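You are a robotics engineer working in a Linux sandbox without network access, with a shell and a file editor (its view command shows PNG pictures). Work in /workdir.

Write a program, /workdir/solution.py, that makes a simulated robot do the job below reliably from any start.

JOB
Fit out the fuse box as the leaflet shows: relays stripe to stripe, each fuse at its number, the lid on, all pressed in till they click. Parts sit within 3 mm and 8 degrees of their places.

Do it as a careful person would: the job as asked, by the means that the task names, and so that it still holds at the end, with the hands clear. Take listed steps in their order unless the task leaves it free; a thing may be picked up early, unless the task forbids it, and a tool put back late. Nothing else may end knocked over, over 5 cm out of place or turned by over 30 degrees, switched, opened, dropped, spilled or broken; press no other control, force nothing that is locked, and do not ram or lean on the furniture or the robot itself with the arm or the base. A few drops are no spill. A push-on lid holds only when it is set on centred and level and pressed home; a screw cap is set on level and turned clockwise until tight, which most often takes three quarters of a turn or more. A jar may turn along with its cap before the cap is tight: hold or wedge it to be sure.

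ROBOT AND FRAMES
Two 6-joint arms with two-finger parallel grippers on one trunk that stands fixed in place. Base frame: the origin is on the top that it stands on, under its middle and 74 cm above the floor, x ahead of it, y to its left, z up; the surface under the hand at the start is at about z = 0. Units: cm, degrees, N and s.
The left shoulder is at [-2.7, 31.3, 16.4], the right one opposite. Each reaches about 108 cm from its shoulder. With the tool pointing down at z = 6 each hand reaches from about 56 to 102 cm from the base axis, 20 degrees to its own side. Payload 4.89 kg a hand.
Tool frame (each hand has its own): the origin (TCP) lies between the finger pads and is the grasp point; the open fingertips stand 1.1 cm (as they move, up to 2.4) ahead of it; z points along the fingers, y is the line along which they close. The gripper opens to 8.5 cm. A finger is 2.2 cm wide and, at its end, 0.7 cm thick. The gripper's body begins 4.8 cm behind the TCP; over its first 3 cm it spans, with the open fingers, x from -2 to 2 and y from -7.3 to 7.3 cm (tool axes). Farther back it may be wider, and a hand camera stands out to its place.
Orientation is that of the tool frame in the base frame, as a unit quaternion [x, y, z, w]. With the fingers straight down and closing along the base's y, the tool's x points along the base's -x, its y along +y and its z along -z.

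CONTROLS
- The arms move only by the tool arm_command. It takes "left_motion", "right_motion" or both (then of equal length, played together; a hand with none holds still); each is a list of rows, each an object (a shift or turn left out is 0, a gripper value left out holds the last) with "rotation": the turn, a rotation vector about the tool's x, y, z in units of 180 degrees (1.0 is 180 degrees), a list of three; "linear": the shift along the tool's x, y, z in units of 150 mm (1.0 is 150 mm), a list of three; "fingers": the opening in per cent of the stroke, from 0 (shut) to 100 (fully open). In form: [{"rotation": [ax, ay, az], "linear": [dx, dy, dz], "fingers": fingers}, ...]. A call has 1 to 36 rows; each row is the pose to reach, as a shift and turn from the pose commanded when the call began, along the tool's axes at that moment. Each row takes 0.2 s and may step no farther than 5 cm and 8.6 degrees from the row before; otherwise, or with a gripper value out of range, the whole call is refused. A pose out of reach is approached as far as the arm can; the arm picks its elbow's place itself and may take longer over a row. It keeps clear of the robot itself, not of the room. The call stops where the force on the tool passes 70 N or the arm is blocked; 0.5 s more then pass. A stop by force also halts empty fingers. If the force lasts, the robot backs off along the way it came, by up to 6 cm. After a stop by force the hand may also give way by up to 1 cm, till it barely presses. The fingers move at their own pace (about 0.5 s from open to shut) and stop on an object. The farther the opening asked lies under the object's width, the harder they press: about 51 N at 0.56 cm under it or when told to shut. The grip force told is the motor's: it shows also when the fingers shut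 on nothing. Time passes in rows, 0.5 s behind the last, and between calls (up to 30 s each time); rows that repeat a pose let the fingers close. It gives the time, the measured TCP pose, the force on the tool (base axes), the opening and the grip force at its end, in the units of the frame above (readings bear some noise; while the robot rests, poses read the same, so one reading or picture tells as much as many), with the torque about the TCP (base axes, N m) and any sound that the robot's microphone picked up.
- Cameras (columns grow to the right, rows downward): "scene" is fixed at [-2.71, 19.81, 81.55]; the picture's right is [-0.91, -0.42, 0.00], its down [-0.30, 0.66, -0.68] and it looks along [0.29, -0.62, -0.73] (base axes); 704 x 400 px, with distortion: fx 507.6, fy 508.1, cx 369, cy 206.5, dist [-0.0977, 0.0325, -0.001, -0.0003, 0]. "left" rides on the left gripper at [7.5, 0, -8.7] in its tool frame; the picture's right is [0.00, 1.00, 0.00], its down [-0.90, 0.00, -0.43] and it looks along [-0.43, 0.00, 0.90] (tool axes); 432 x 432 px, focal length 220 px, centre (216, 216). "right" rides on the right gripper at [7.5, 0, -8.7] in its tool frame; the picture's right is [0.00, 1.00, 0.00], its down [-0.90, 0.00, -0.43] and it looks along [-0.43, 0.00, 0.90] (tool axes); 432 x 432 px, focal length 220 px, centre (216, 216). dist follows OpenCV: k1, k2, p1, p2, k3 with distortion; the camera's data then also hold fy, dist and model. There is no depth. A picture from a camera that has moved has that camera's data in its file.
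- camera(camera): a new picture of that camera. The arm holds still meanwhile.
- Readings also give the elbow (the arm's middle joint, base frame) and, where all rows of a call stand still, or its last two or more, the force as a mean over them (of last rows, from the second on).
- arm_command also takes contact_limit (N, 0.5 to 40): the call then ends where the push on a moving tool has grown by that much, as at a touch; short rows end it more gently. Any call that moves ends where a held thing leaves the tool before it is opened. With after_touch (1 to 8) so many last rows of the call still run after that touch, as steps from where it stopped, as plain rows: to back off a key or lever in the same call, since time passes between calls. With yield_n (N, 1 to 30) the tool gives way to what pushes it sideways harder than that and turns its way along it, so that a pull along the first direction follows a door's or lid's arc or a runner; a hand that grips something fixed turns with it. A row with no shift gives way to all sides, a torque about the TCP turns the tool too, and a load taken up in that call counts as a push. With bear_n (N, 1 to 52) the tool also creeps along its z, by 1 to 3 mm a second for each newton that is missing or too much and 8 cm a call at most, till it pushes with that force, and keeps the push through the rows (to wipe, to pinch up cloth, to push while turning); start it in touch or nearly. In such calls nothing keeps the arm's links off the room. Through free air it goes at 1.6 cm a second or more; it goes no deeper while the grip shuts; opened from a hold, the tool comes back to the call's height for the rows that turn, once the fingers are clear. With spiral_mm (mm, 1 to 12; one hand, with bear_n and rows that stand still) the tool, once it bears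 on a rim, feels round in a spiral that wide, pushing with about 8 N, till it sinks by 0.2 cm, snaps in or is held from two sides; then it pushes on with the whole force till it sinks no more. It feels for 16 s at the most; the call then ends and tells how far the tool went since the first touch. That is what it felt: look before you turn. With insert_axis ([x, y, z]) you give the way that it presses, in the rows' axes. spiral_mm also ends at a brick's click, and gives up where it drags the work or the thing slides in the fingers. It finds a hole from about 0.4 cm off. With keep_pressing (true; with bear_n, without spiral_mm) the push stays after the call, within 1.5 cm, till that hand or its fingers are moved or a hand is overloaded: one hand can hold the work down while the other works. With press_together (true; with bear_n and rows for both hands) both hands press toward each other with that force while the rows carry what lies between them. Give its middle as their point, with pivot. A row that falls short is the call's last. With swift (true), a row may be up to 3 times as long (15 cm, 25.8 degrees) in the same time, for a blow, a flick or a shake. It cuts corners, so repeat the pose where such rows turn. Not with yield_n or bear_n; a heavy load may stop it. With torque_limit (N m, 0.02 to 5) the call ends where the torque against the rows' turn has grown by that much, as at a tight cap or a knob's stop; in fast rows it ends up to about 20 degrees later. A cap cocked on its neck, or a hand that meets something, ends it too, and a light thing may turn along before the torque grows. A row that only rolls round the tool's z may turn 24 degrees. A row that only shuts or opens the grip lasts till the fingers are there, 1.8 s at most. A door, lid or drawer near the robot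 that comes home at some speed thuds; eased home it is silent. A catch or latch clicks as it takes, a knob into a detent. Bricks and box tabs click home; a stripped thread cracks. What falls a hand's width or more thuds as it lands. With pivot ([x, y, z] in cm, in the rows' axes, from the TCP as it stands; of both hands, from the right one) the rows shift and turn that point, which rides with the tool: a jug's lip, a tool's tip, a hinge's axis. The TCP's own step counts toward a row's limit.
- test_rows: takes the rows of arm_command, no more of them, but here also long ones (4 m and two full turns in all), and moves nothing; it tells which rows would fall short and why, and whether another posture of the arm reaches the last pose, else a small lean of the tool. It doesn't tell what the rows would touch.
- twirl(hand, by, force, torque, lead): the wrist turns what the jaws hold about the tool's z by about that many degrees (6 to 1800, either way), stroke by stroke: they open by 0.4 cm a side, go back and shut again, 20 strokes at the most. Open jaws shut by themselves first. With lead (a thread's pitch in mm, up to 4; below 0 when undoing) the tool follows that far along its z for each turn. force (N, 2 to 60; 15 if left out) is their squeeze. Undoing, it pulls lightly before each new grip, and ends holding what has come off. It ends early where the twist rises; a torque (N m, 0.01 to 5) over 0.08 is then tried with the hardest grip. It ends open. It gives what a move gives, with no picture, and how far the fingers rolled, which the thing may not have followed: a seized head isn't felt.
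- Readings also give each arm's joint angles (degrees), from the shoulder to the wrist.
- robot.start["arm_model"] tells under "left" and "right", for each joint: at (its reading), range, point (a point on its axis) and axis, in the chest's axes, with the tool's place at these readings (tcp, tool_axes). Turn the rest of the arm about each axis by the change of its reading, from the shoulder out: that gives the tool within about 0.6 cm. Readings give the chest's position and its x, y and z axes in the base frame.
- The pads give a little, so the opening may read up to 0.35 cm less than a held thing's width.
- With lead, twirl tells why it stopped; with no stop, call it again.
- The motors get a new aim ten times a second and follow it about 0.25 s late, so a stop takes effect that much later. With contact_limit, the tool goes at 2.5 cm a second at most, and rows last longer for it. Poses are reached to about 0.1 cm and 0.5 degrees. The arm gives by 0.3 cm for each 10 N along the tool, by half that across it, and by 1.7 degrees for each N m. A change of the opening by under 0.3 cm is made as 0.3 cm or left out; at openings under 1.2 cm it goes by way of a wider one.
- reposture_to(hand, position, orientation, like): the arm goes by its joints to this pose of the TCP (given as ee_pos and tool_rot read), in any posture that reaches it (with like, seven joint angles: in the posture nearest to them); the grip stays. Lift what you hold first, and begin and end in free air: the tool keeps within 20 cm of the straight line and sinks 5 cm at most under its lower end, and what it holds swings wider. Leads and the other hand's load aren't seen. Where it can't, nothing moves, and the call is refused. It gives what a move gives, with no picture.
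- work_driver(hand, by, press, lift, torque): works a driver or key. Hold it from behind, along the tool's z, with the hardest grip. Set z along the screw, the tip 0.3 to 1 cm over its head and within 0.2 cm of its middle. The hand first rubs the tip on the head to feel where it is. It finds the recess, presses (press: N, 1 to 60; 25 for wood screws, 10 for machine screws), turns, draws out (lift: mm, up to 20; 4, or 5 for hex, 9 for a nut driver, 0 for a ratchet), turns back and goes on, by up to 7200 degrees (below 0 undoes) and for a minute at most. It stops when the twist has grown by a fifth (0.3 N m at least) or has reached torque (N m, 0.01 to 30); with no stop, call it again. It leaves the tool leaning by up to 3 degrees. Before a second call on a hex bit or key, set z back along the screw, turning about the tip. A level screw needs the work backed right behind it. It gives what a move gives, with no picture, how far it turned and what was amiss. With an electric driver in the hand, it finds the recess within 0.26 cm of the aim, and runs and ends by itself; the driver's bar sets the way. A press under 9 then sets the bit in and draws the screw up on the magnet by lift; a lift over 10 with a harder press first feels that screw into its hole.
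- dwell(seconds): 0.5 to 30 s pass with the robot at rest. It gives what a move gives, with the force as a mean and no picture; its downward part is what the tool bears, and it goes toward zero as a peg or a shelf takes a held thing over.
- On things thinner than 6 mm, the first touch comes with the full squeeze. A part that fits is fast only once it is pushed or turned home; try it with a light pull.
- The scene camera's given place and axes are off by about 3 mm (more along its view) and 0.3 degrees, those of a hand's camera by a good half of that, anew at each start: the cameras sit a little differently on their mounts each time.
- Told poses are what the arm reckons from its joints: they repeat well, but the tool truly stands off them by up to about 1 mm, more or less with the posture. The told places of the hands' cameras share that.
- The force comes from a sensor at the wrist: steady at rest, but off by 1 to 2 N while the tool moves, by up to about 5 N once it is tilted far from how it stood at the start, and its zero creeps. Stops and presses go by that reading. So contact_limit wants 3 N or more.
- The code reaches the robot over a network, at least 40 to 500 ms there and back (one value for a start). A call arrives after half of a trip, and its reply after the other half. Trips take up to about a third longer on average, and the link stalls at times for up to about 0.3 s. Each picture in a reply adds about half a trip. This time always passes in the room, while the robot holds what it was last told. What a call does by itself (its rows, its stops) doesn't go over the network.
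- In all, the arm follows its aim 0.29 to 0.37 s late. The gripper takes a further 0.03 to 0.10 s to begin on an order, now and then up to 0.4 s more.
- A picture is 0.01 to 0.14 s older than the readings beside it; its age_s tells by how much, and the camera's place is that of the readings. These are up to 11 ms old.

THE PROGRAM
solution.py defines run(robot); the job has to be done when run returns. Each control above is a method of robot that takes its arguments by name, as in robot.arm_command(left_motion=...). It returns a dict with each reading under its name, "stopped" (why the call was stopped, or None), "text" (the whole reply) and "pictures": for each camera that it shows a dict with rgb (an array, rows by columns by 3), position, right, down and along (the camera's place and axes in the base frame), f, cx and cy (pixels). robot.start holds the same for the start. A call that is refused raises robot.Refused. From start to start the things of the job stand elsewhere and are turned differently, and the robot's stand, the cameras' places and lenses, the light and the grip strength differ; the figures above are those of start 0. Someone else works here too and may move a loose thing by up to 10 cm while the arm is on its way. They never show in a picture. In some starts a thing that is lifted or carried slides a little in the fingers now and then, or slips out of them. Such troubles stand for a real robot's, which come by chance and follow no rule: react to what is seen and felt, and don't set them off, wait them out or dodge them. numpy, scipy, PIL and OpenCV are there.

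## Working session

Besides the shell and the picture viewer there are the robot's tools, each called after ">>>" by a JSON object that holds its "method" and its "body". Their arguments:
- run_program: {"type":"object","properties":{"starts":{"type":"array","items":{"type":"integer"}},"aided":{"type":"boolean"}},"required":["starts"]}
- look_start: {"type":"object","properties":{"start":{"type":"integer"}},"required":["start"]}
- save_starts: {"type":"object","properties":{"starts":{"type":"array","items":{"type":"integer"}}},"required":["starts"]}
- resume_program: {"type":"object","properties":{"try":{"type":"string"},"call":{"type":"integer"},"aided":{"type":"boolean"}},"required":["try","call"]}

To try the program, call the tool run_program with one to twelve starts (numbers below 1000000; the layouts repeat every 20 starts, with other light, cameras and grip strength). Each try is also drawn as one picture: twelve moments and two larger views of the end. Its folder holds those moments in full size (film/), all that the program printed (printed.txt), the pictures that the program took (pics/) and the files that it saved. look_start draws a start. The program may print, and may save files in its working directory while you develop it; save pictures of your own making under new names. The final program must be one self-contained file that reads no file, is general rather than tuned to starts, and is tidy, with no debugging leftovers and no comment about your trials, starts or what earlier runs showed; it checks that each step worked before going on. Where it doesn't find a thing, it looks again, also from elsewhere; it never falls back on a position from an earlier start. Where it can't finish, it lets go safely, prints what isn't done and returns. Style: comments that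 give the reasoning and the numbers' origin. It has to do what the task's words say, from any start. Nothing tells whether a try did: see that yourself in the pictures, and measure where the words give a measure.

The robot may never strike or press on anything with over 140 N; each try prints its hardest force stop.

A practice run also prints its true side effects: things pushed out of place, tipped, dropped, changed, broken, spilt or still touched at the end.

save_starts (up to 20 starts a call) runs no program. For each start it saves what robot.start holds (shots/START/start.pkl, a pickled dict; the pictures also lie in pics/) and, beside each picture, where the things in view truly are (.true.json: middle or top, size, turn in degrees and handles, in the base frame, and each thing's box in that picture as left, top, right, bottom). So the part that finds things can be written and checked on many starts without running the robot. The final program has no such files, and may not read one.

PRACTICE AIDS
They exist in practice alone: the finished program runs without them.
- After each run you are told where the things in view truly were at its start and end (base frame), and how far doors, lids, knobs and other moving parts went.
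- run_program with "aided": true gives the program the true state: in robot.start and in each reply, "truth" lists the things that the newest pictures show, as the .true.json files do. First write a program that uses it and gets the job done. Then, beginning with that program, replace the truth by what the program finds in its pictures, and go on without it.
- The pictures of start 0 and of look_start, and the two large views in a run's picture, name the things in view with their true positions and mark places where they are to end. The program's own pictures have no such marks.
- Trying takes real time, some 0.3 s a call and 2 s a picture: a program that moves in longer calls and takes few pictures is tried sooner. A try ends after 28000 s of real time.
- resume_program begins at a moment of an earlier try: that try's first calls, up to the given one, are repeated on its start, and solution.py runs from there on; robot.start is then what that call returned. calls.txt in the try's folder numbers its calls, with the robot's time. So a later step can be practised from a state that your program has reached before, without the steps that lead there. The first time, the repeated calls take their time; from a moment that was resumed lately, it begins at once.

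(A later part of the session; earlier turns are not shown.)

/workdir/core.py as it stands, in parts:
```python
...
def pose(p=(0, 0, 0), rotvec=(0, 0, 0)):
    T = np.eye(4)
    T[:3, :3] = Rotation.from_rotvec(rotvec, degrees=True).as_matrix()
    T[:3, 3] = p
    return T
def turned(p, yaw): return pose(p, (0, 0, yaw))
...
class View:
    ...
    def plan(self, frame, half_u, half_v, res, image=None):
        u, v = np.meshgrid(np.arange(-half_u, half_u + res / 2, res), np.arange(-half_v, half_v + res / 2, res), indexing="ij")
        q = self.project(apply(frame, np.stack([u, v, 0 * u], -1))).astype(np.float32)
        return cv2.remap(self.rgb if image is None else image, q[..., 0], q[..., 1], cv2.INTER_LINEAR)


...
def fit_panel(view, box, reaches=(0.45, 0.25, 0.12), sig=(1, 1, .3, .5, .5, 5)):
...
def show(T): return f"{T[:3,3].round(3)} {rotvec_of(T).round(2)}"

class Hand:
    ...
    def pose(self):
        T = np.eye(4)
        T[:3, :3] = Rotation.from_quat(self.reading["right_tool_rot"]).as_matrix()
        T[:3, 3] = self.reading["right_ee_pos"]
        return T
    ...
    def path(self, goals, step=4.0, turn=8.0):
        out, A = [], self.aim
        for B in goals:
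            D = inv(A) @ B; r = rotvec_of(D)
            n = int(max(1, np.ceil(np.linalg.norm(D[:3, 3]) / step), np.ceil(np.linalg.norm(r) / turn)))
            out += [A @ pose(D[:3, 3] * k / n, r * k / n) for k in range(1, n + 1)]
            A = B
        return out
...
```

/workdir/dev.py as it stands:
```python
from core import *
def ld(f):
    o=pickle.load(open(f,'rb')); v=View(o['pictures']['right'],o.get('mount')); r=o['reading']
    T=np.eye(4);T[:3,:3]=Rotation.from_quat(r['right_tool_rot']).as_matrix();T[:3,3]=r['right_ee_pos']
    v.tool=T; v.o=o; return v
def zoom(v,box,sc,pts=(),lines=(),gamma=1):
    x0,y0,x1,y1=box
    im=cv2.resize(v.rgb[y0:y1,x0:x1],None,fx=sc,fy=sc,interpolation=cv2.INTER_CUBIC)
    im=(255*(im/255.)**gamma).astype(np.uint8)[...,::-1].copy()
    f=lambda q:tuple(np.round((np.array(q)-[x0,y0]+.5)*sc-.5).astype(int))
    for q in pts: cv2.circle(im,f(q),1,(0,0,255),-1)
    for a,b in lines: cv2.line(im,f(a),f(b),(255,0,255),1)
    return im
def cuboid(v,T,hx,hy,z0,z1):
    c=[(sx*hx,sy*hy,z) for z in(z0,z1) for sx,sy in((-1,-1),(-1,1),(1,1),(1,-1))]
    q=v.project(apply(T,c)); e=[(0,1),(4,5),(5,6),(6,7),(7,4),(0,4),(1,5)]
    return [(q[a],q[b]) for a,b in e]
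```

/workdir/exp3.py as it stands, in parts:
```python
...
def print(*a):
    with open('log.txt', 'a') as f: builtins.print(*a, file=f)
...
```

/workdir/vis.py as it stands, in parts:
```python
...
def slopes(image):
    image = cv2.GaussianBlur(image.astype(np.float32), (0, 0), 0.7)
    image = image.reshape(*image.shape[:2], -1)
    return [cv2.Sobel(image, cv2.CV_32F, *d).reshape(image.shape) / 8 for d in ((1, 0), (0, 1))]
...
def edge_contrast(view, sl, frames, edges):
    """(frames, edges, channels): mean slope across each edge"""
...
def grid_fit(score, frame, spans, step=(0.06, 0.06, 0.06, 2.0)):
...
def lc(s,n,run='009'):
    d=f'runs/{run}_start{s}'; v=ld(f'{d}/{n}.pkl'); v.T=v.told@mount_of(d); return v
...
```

View /tmp/m.png

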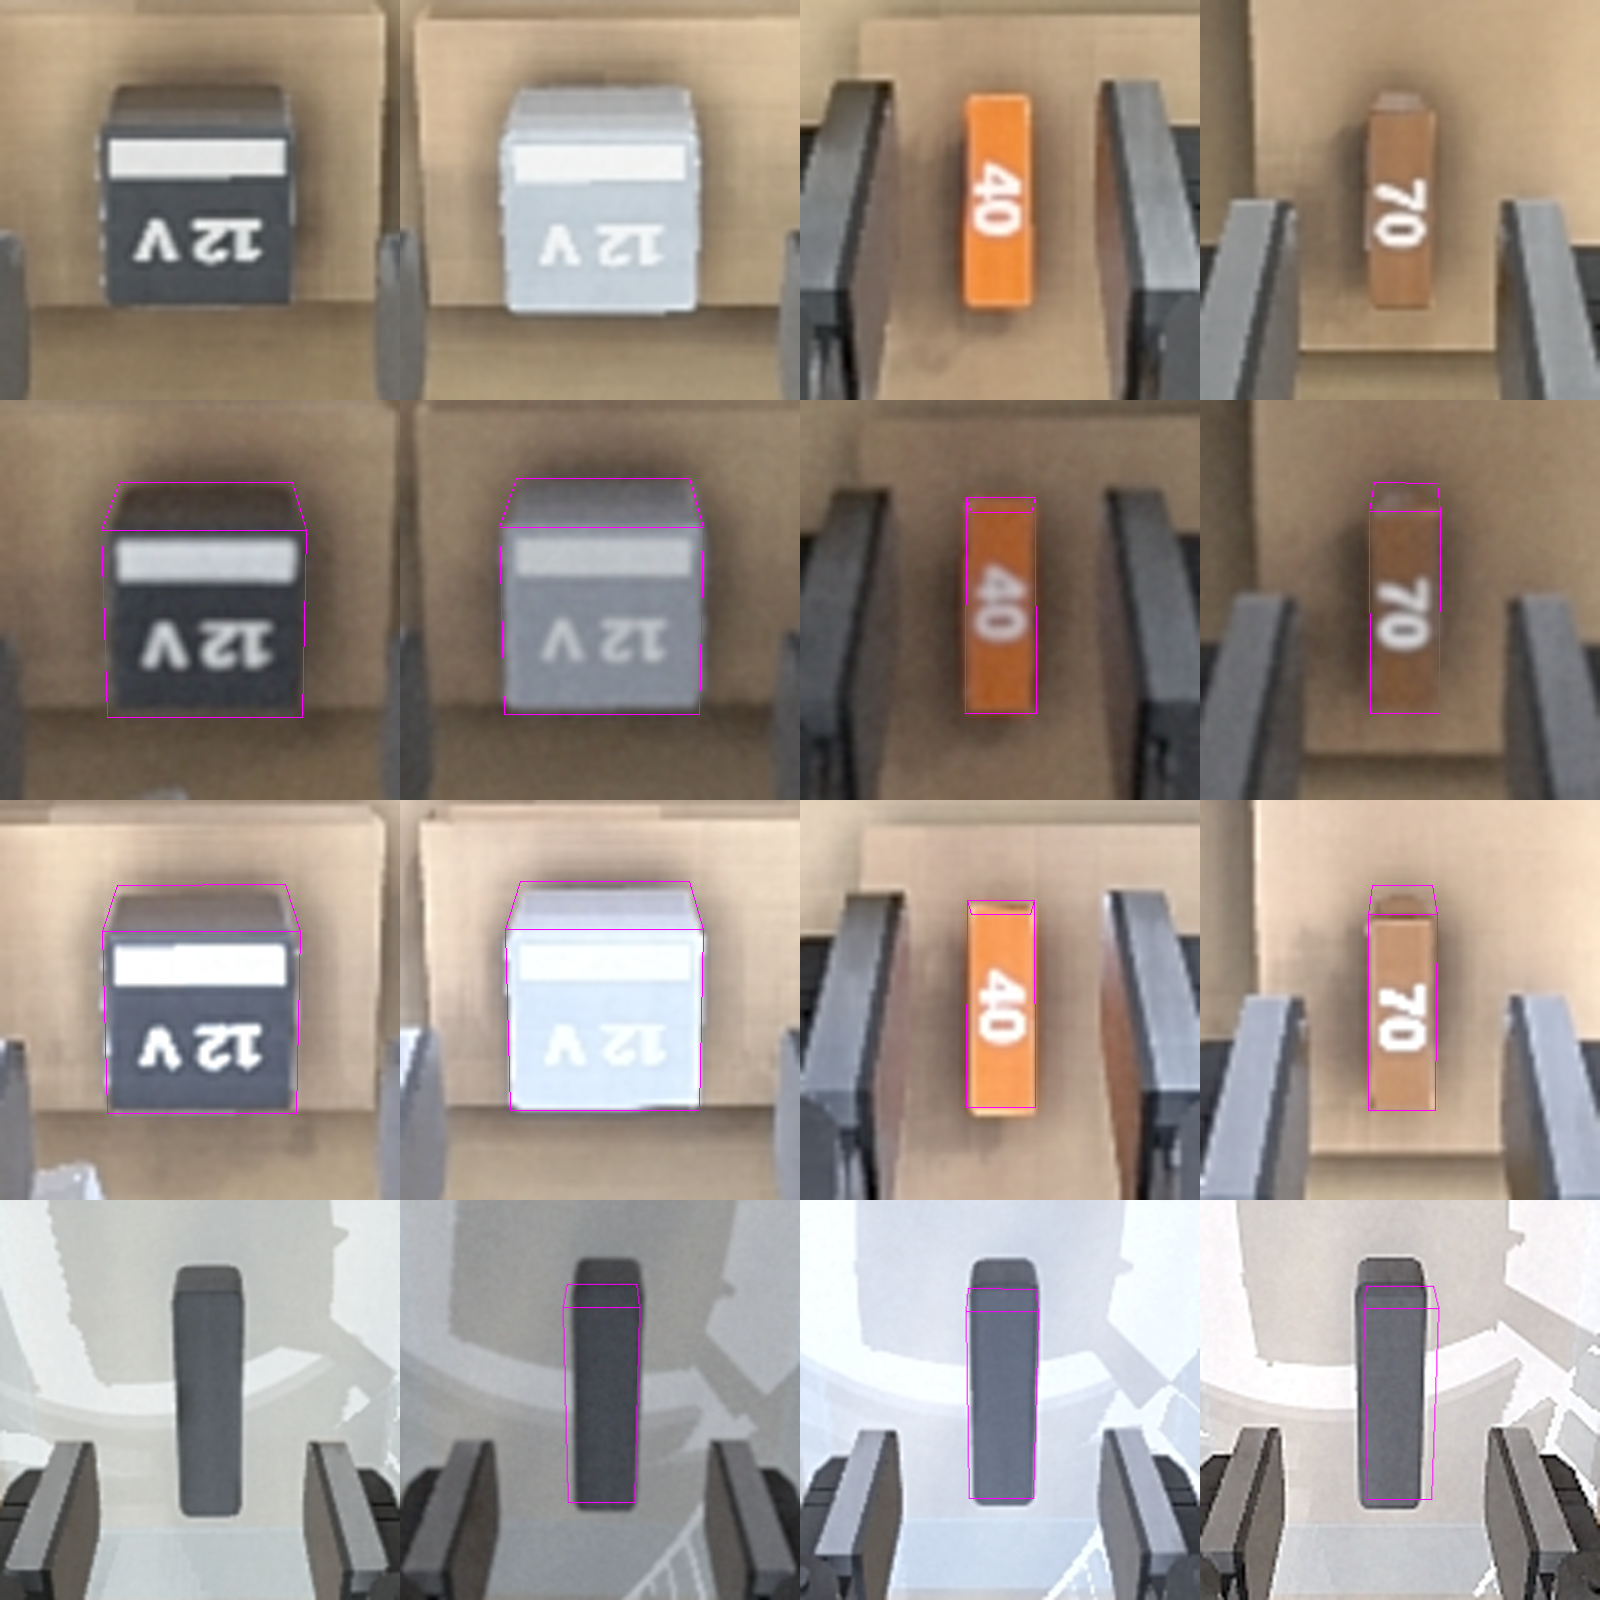

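```bash
cd /workdir && cat > /tmp/a.py <<'E'
import sys,time; sys.path.insert(0,'/workdir')
from vis import *
print(cv2.__version__)
def rect(hu,hv): 
    c=[(-hu,-hv,0),(-hu,hv,0),(hu,hv,0),(hu,-hv,0)]; return [(c[i],c[(i+1)%4]) for i in range(4)]
parts=[((14.5,-62.5,4.4),1.4,1.4),((14.5,-74.5,4.4),1.4,1.4),((14.5,-68.5,4.4),1.4,1.4)]+[((*p,4.),1.5,.5) for p in [(16.9,-27.3),(16.9,-17.7),(23.1,-22.5),(16.9,-22.5),(23.1,-27.3),(23.1,-17.7)]]
ims=[];res=.01
for i,(p,hu,hv) in enumerate(parts):
    acc=[];D=[];C=[]
    for s in range(2,14):
        v=lc(s,f'p{i}a'); sl=slopes(v.rgb); T0=turned(p,0)
        T,sc=grid_fit(lambda F: np.sqrt(np.linalg.norm(edge_contrast(v,sl,F,rect(hu,hv)),axis=-1)).mean(1),T0,(.3,.3,0,0))
        D.append(T[:3,3]-p); a=v.plan(T,1.7,1.7 if hv>1 else .8,res); acc.append(a.astype(float))
        C.append(np.median(v.plan(T@pose((1.05,0,0)),.2,.25,.05).reshape(-1,3),0))
    print(i,np.mean(D,0).round(2),np.std(D,0).round(2)); print('  ',' '.join('%d/%d/%d'%tuple(c) for c in C))
    if i!=2: ims.append(np.mean(acc,0).astype(np.uint8)[...,::-1])
top=np.hstack(ims)
acc=[]
for s in range(2,14):
    v=lc(s,'cal1'); b,n=fit_panel(v,turned((30,-45,4.3),0),sig=(1,1,.3,.1,.1,5)); print(show(b),n)
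    acc.append(v.plan(b@pose((-2,0,0)),4.3,8.24,.01).astype(float))
pan=np.mean(acc,0).astype(np.uint8)[...,::-1]
w=max(top.shape[1],pan.shape[1])
cv2.imwrite('/tmp/m.png',np.vstack([np.pad(x,((0,0),(0,w-x.shape[1]),(0,0))) for x in (top,pan)]))
E
python3 /tmp/a.py
```

```text
4.12.0
0 [ 0.16 -0.01  0.  ] [0.04 0.04 0.  ]
   59/61/64 66/67/70 46/44/46 53/52/52 73/77/87 74/81/95 63/64/66 61/62/63 88/87/91 56/50/49 58/60/65 61/60/59
1 [ 0.   -0.03  0.  ] [0.08 0.04 0.  ]
   185/197/207 195/203/221 113/120/132 148/150/157 186/200/217 216/234/255 203/207/220 181/188/196 170/180/202 178/171/165 178/188/204 197/197/194
2 [ 0.18 -0.01  0.  ] [0.05 0.04 0.  ]
   69/72/75 83/81/86 54/55/58 52/51/51 70/75/83 86/89/102 74/74/74 72/74/76 74/77/82 74/67/62 65/68/74 95/91/85
3 [0.04 0.01 0.  ] [0.06 0.03 0.  ]
   237/122/42 243/119/51 146/70/28 185/85/31 229/125/57 250/145/74 243/117/48 235/112/41 213/107/44 166/74/26 227/111/46 190/90/31
4 [0.   0.02 0.  ] [0.05 0.04 0.  ]
   237/230/92 255/246/83 183/159/23 252/215/50 249/244/114 255/255/152 255/252/82 255/244/60 255/254/118 189/152/27 250/222/50 228/193/26
5 [0.02 0.01 0.  ] [0.06 0.04 0.  ]
   59/138/234 64/138/242 32/84/168 48/111/201 86/156/243 98/167/247 63/152/254 56/142/254 66/132/235 58/108/190 62/149/255 51/114/208
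6 [0.01 0.02 0.  ] [0.06 0.05 0.  ]
   60/188/98 69/197/111 40/127/67 46/140/70 77/215/130 81/249/156 67/202/107 67/201/104 82/199/123 47/131/66 63/198/106 53/154/80
7 [0.01 0.02 0.  ] [0.09 0.05 0.  ]
   145/99/64 147/95/60 101/66/42 136/85/53 156/109/75 186/132/94 156/99/63 147/95/58 139/98/74 121/79/52 152/102/70 125/81/50
8 [0.   0.01 0.  ] [0.05 0.04 0.  ]
   209/54/56 246/63/69 145/34/36 219/51/51 249/79/86 255/92/106 254/64/68 251/64/65 205/60/66 182/49/47 215/56/60 181/43/42
[ 29.989 -45.025   4.297] [-0.26 -0.02  0.21] 348
[ 29.955 -45.038   4.371] [0.02 0.01 0.13] 341
[ 29.95  -44.993   4.295] [ 0.   -0.02 -0.03] 325
[ 30.063 -45.026   4.315] [-0.02 -0.17 -0.07] 345
[ 30.067 -45.024   4.405] [-0.05 -0.4   0.05] 365
[ 30.043 -45.013   4.344] [ 0.   -0.31  0.23] 339
[ 30.083 -45.068   4.373] [-0.16 -0.45 -0.03] 363
[ 30.009 -45.019   4.404] [ 0.06 -0.05  0.17] 366
[ 29.984 -45.001   4.326] [-0.13  0.18 -0.  ] 325
[ 29.953 -44.984   4.377] [ 0.08  0.25 -0.06] 366
[ 29.977 -45.027   4.334] [-0.19 -0.09 -0.12] 367
[ 29.972 -44.977   4.282] [-0.01  0.04 -0.04] 323
```

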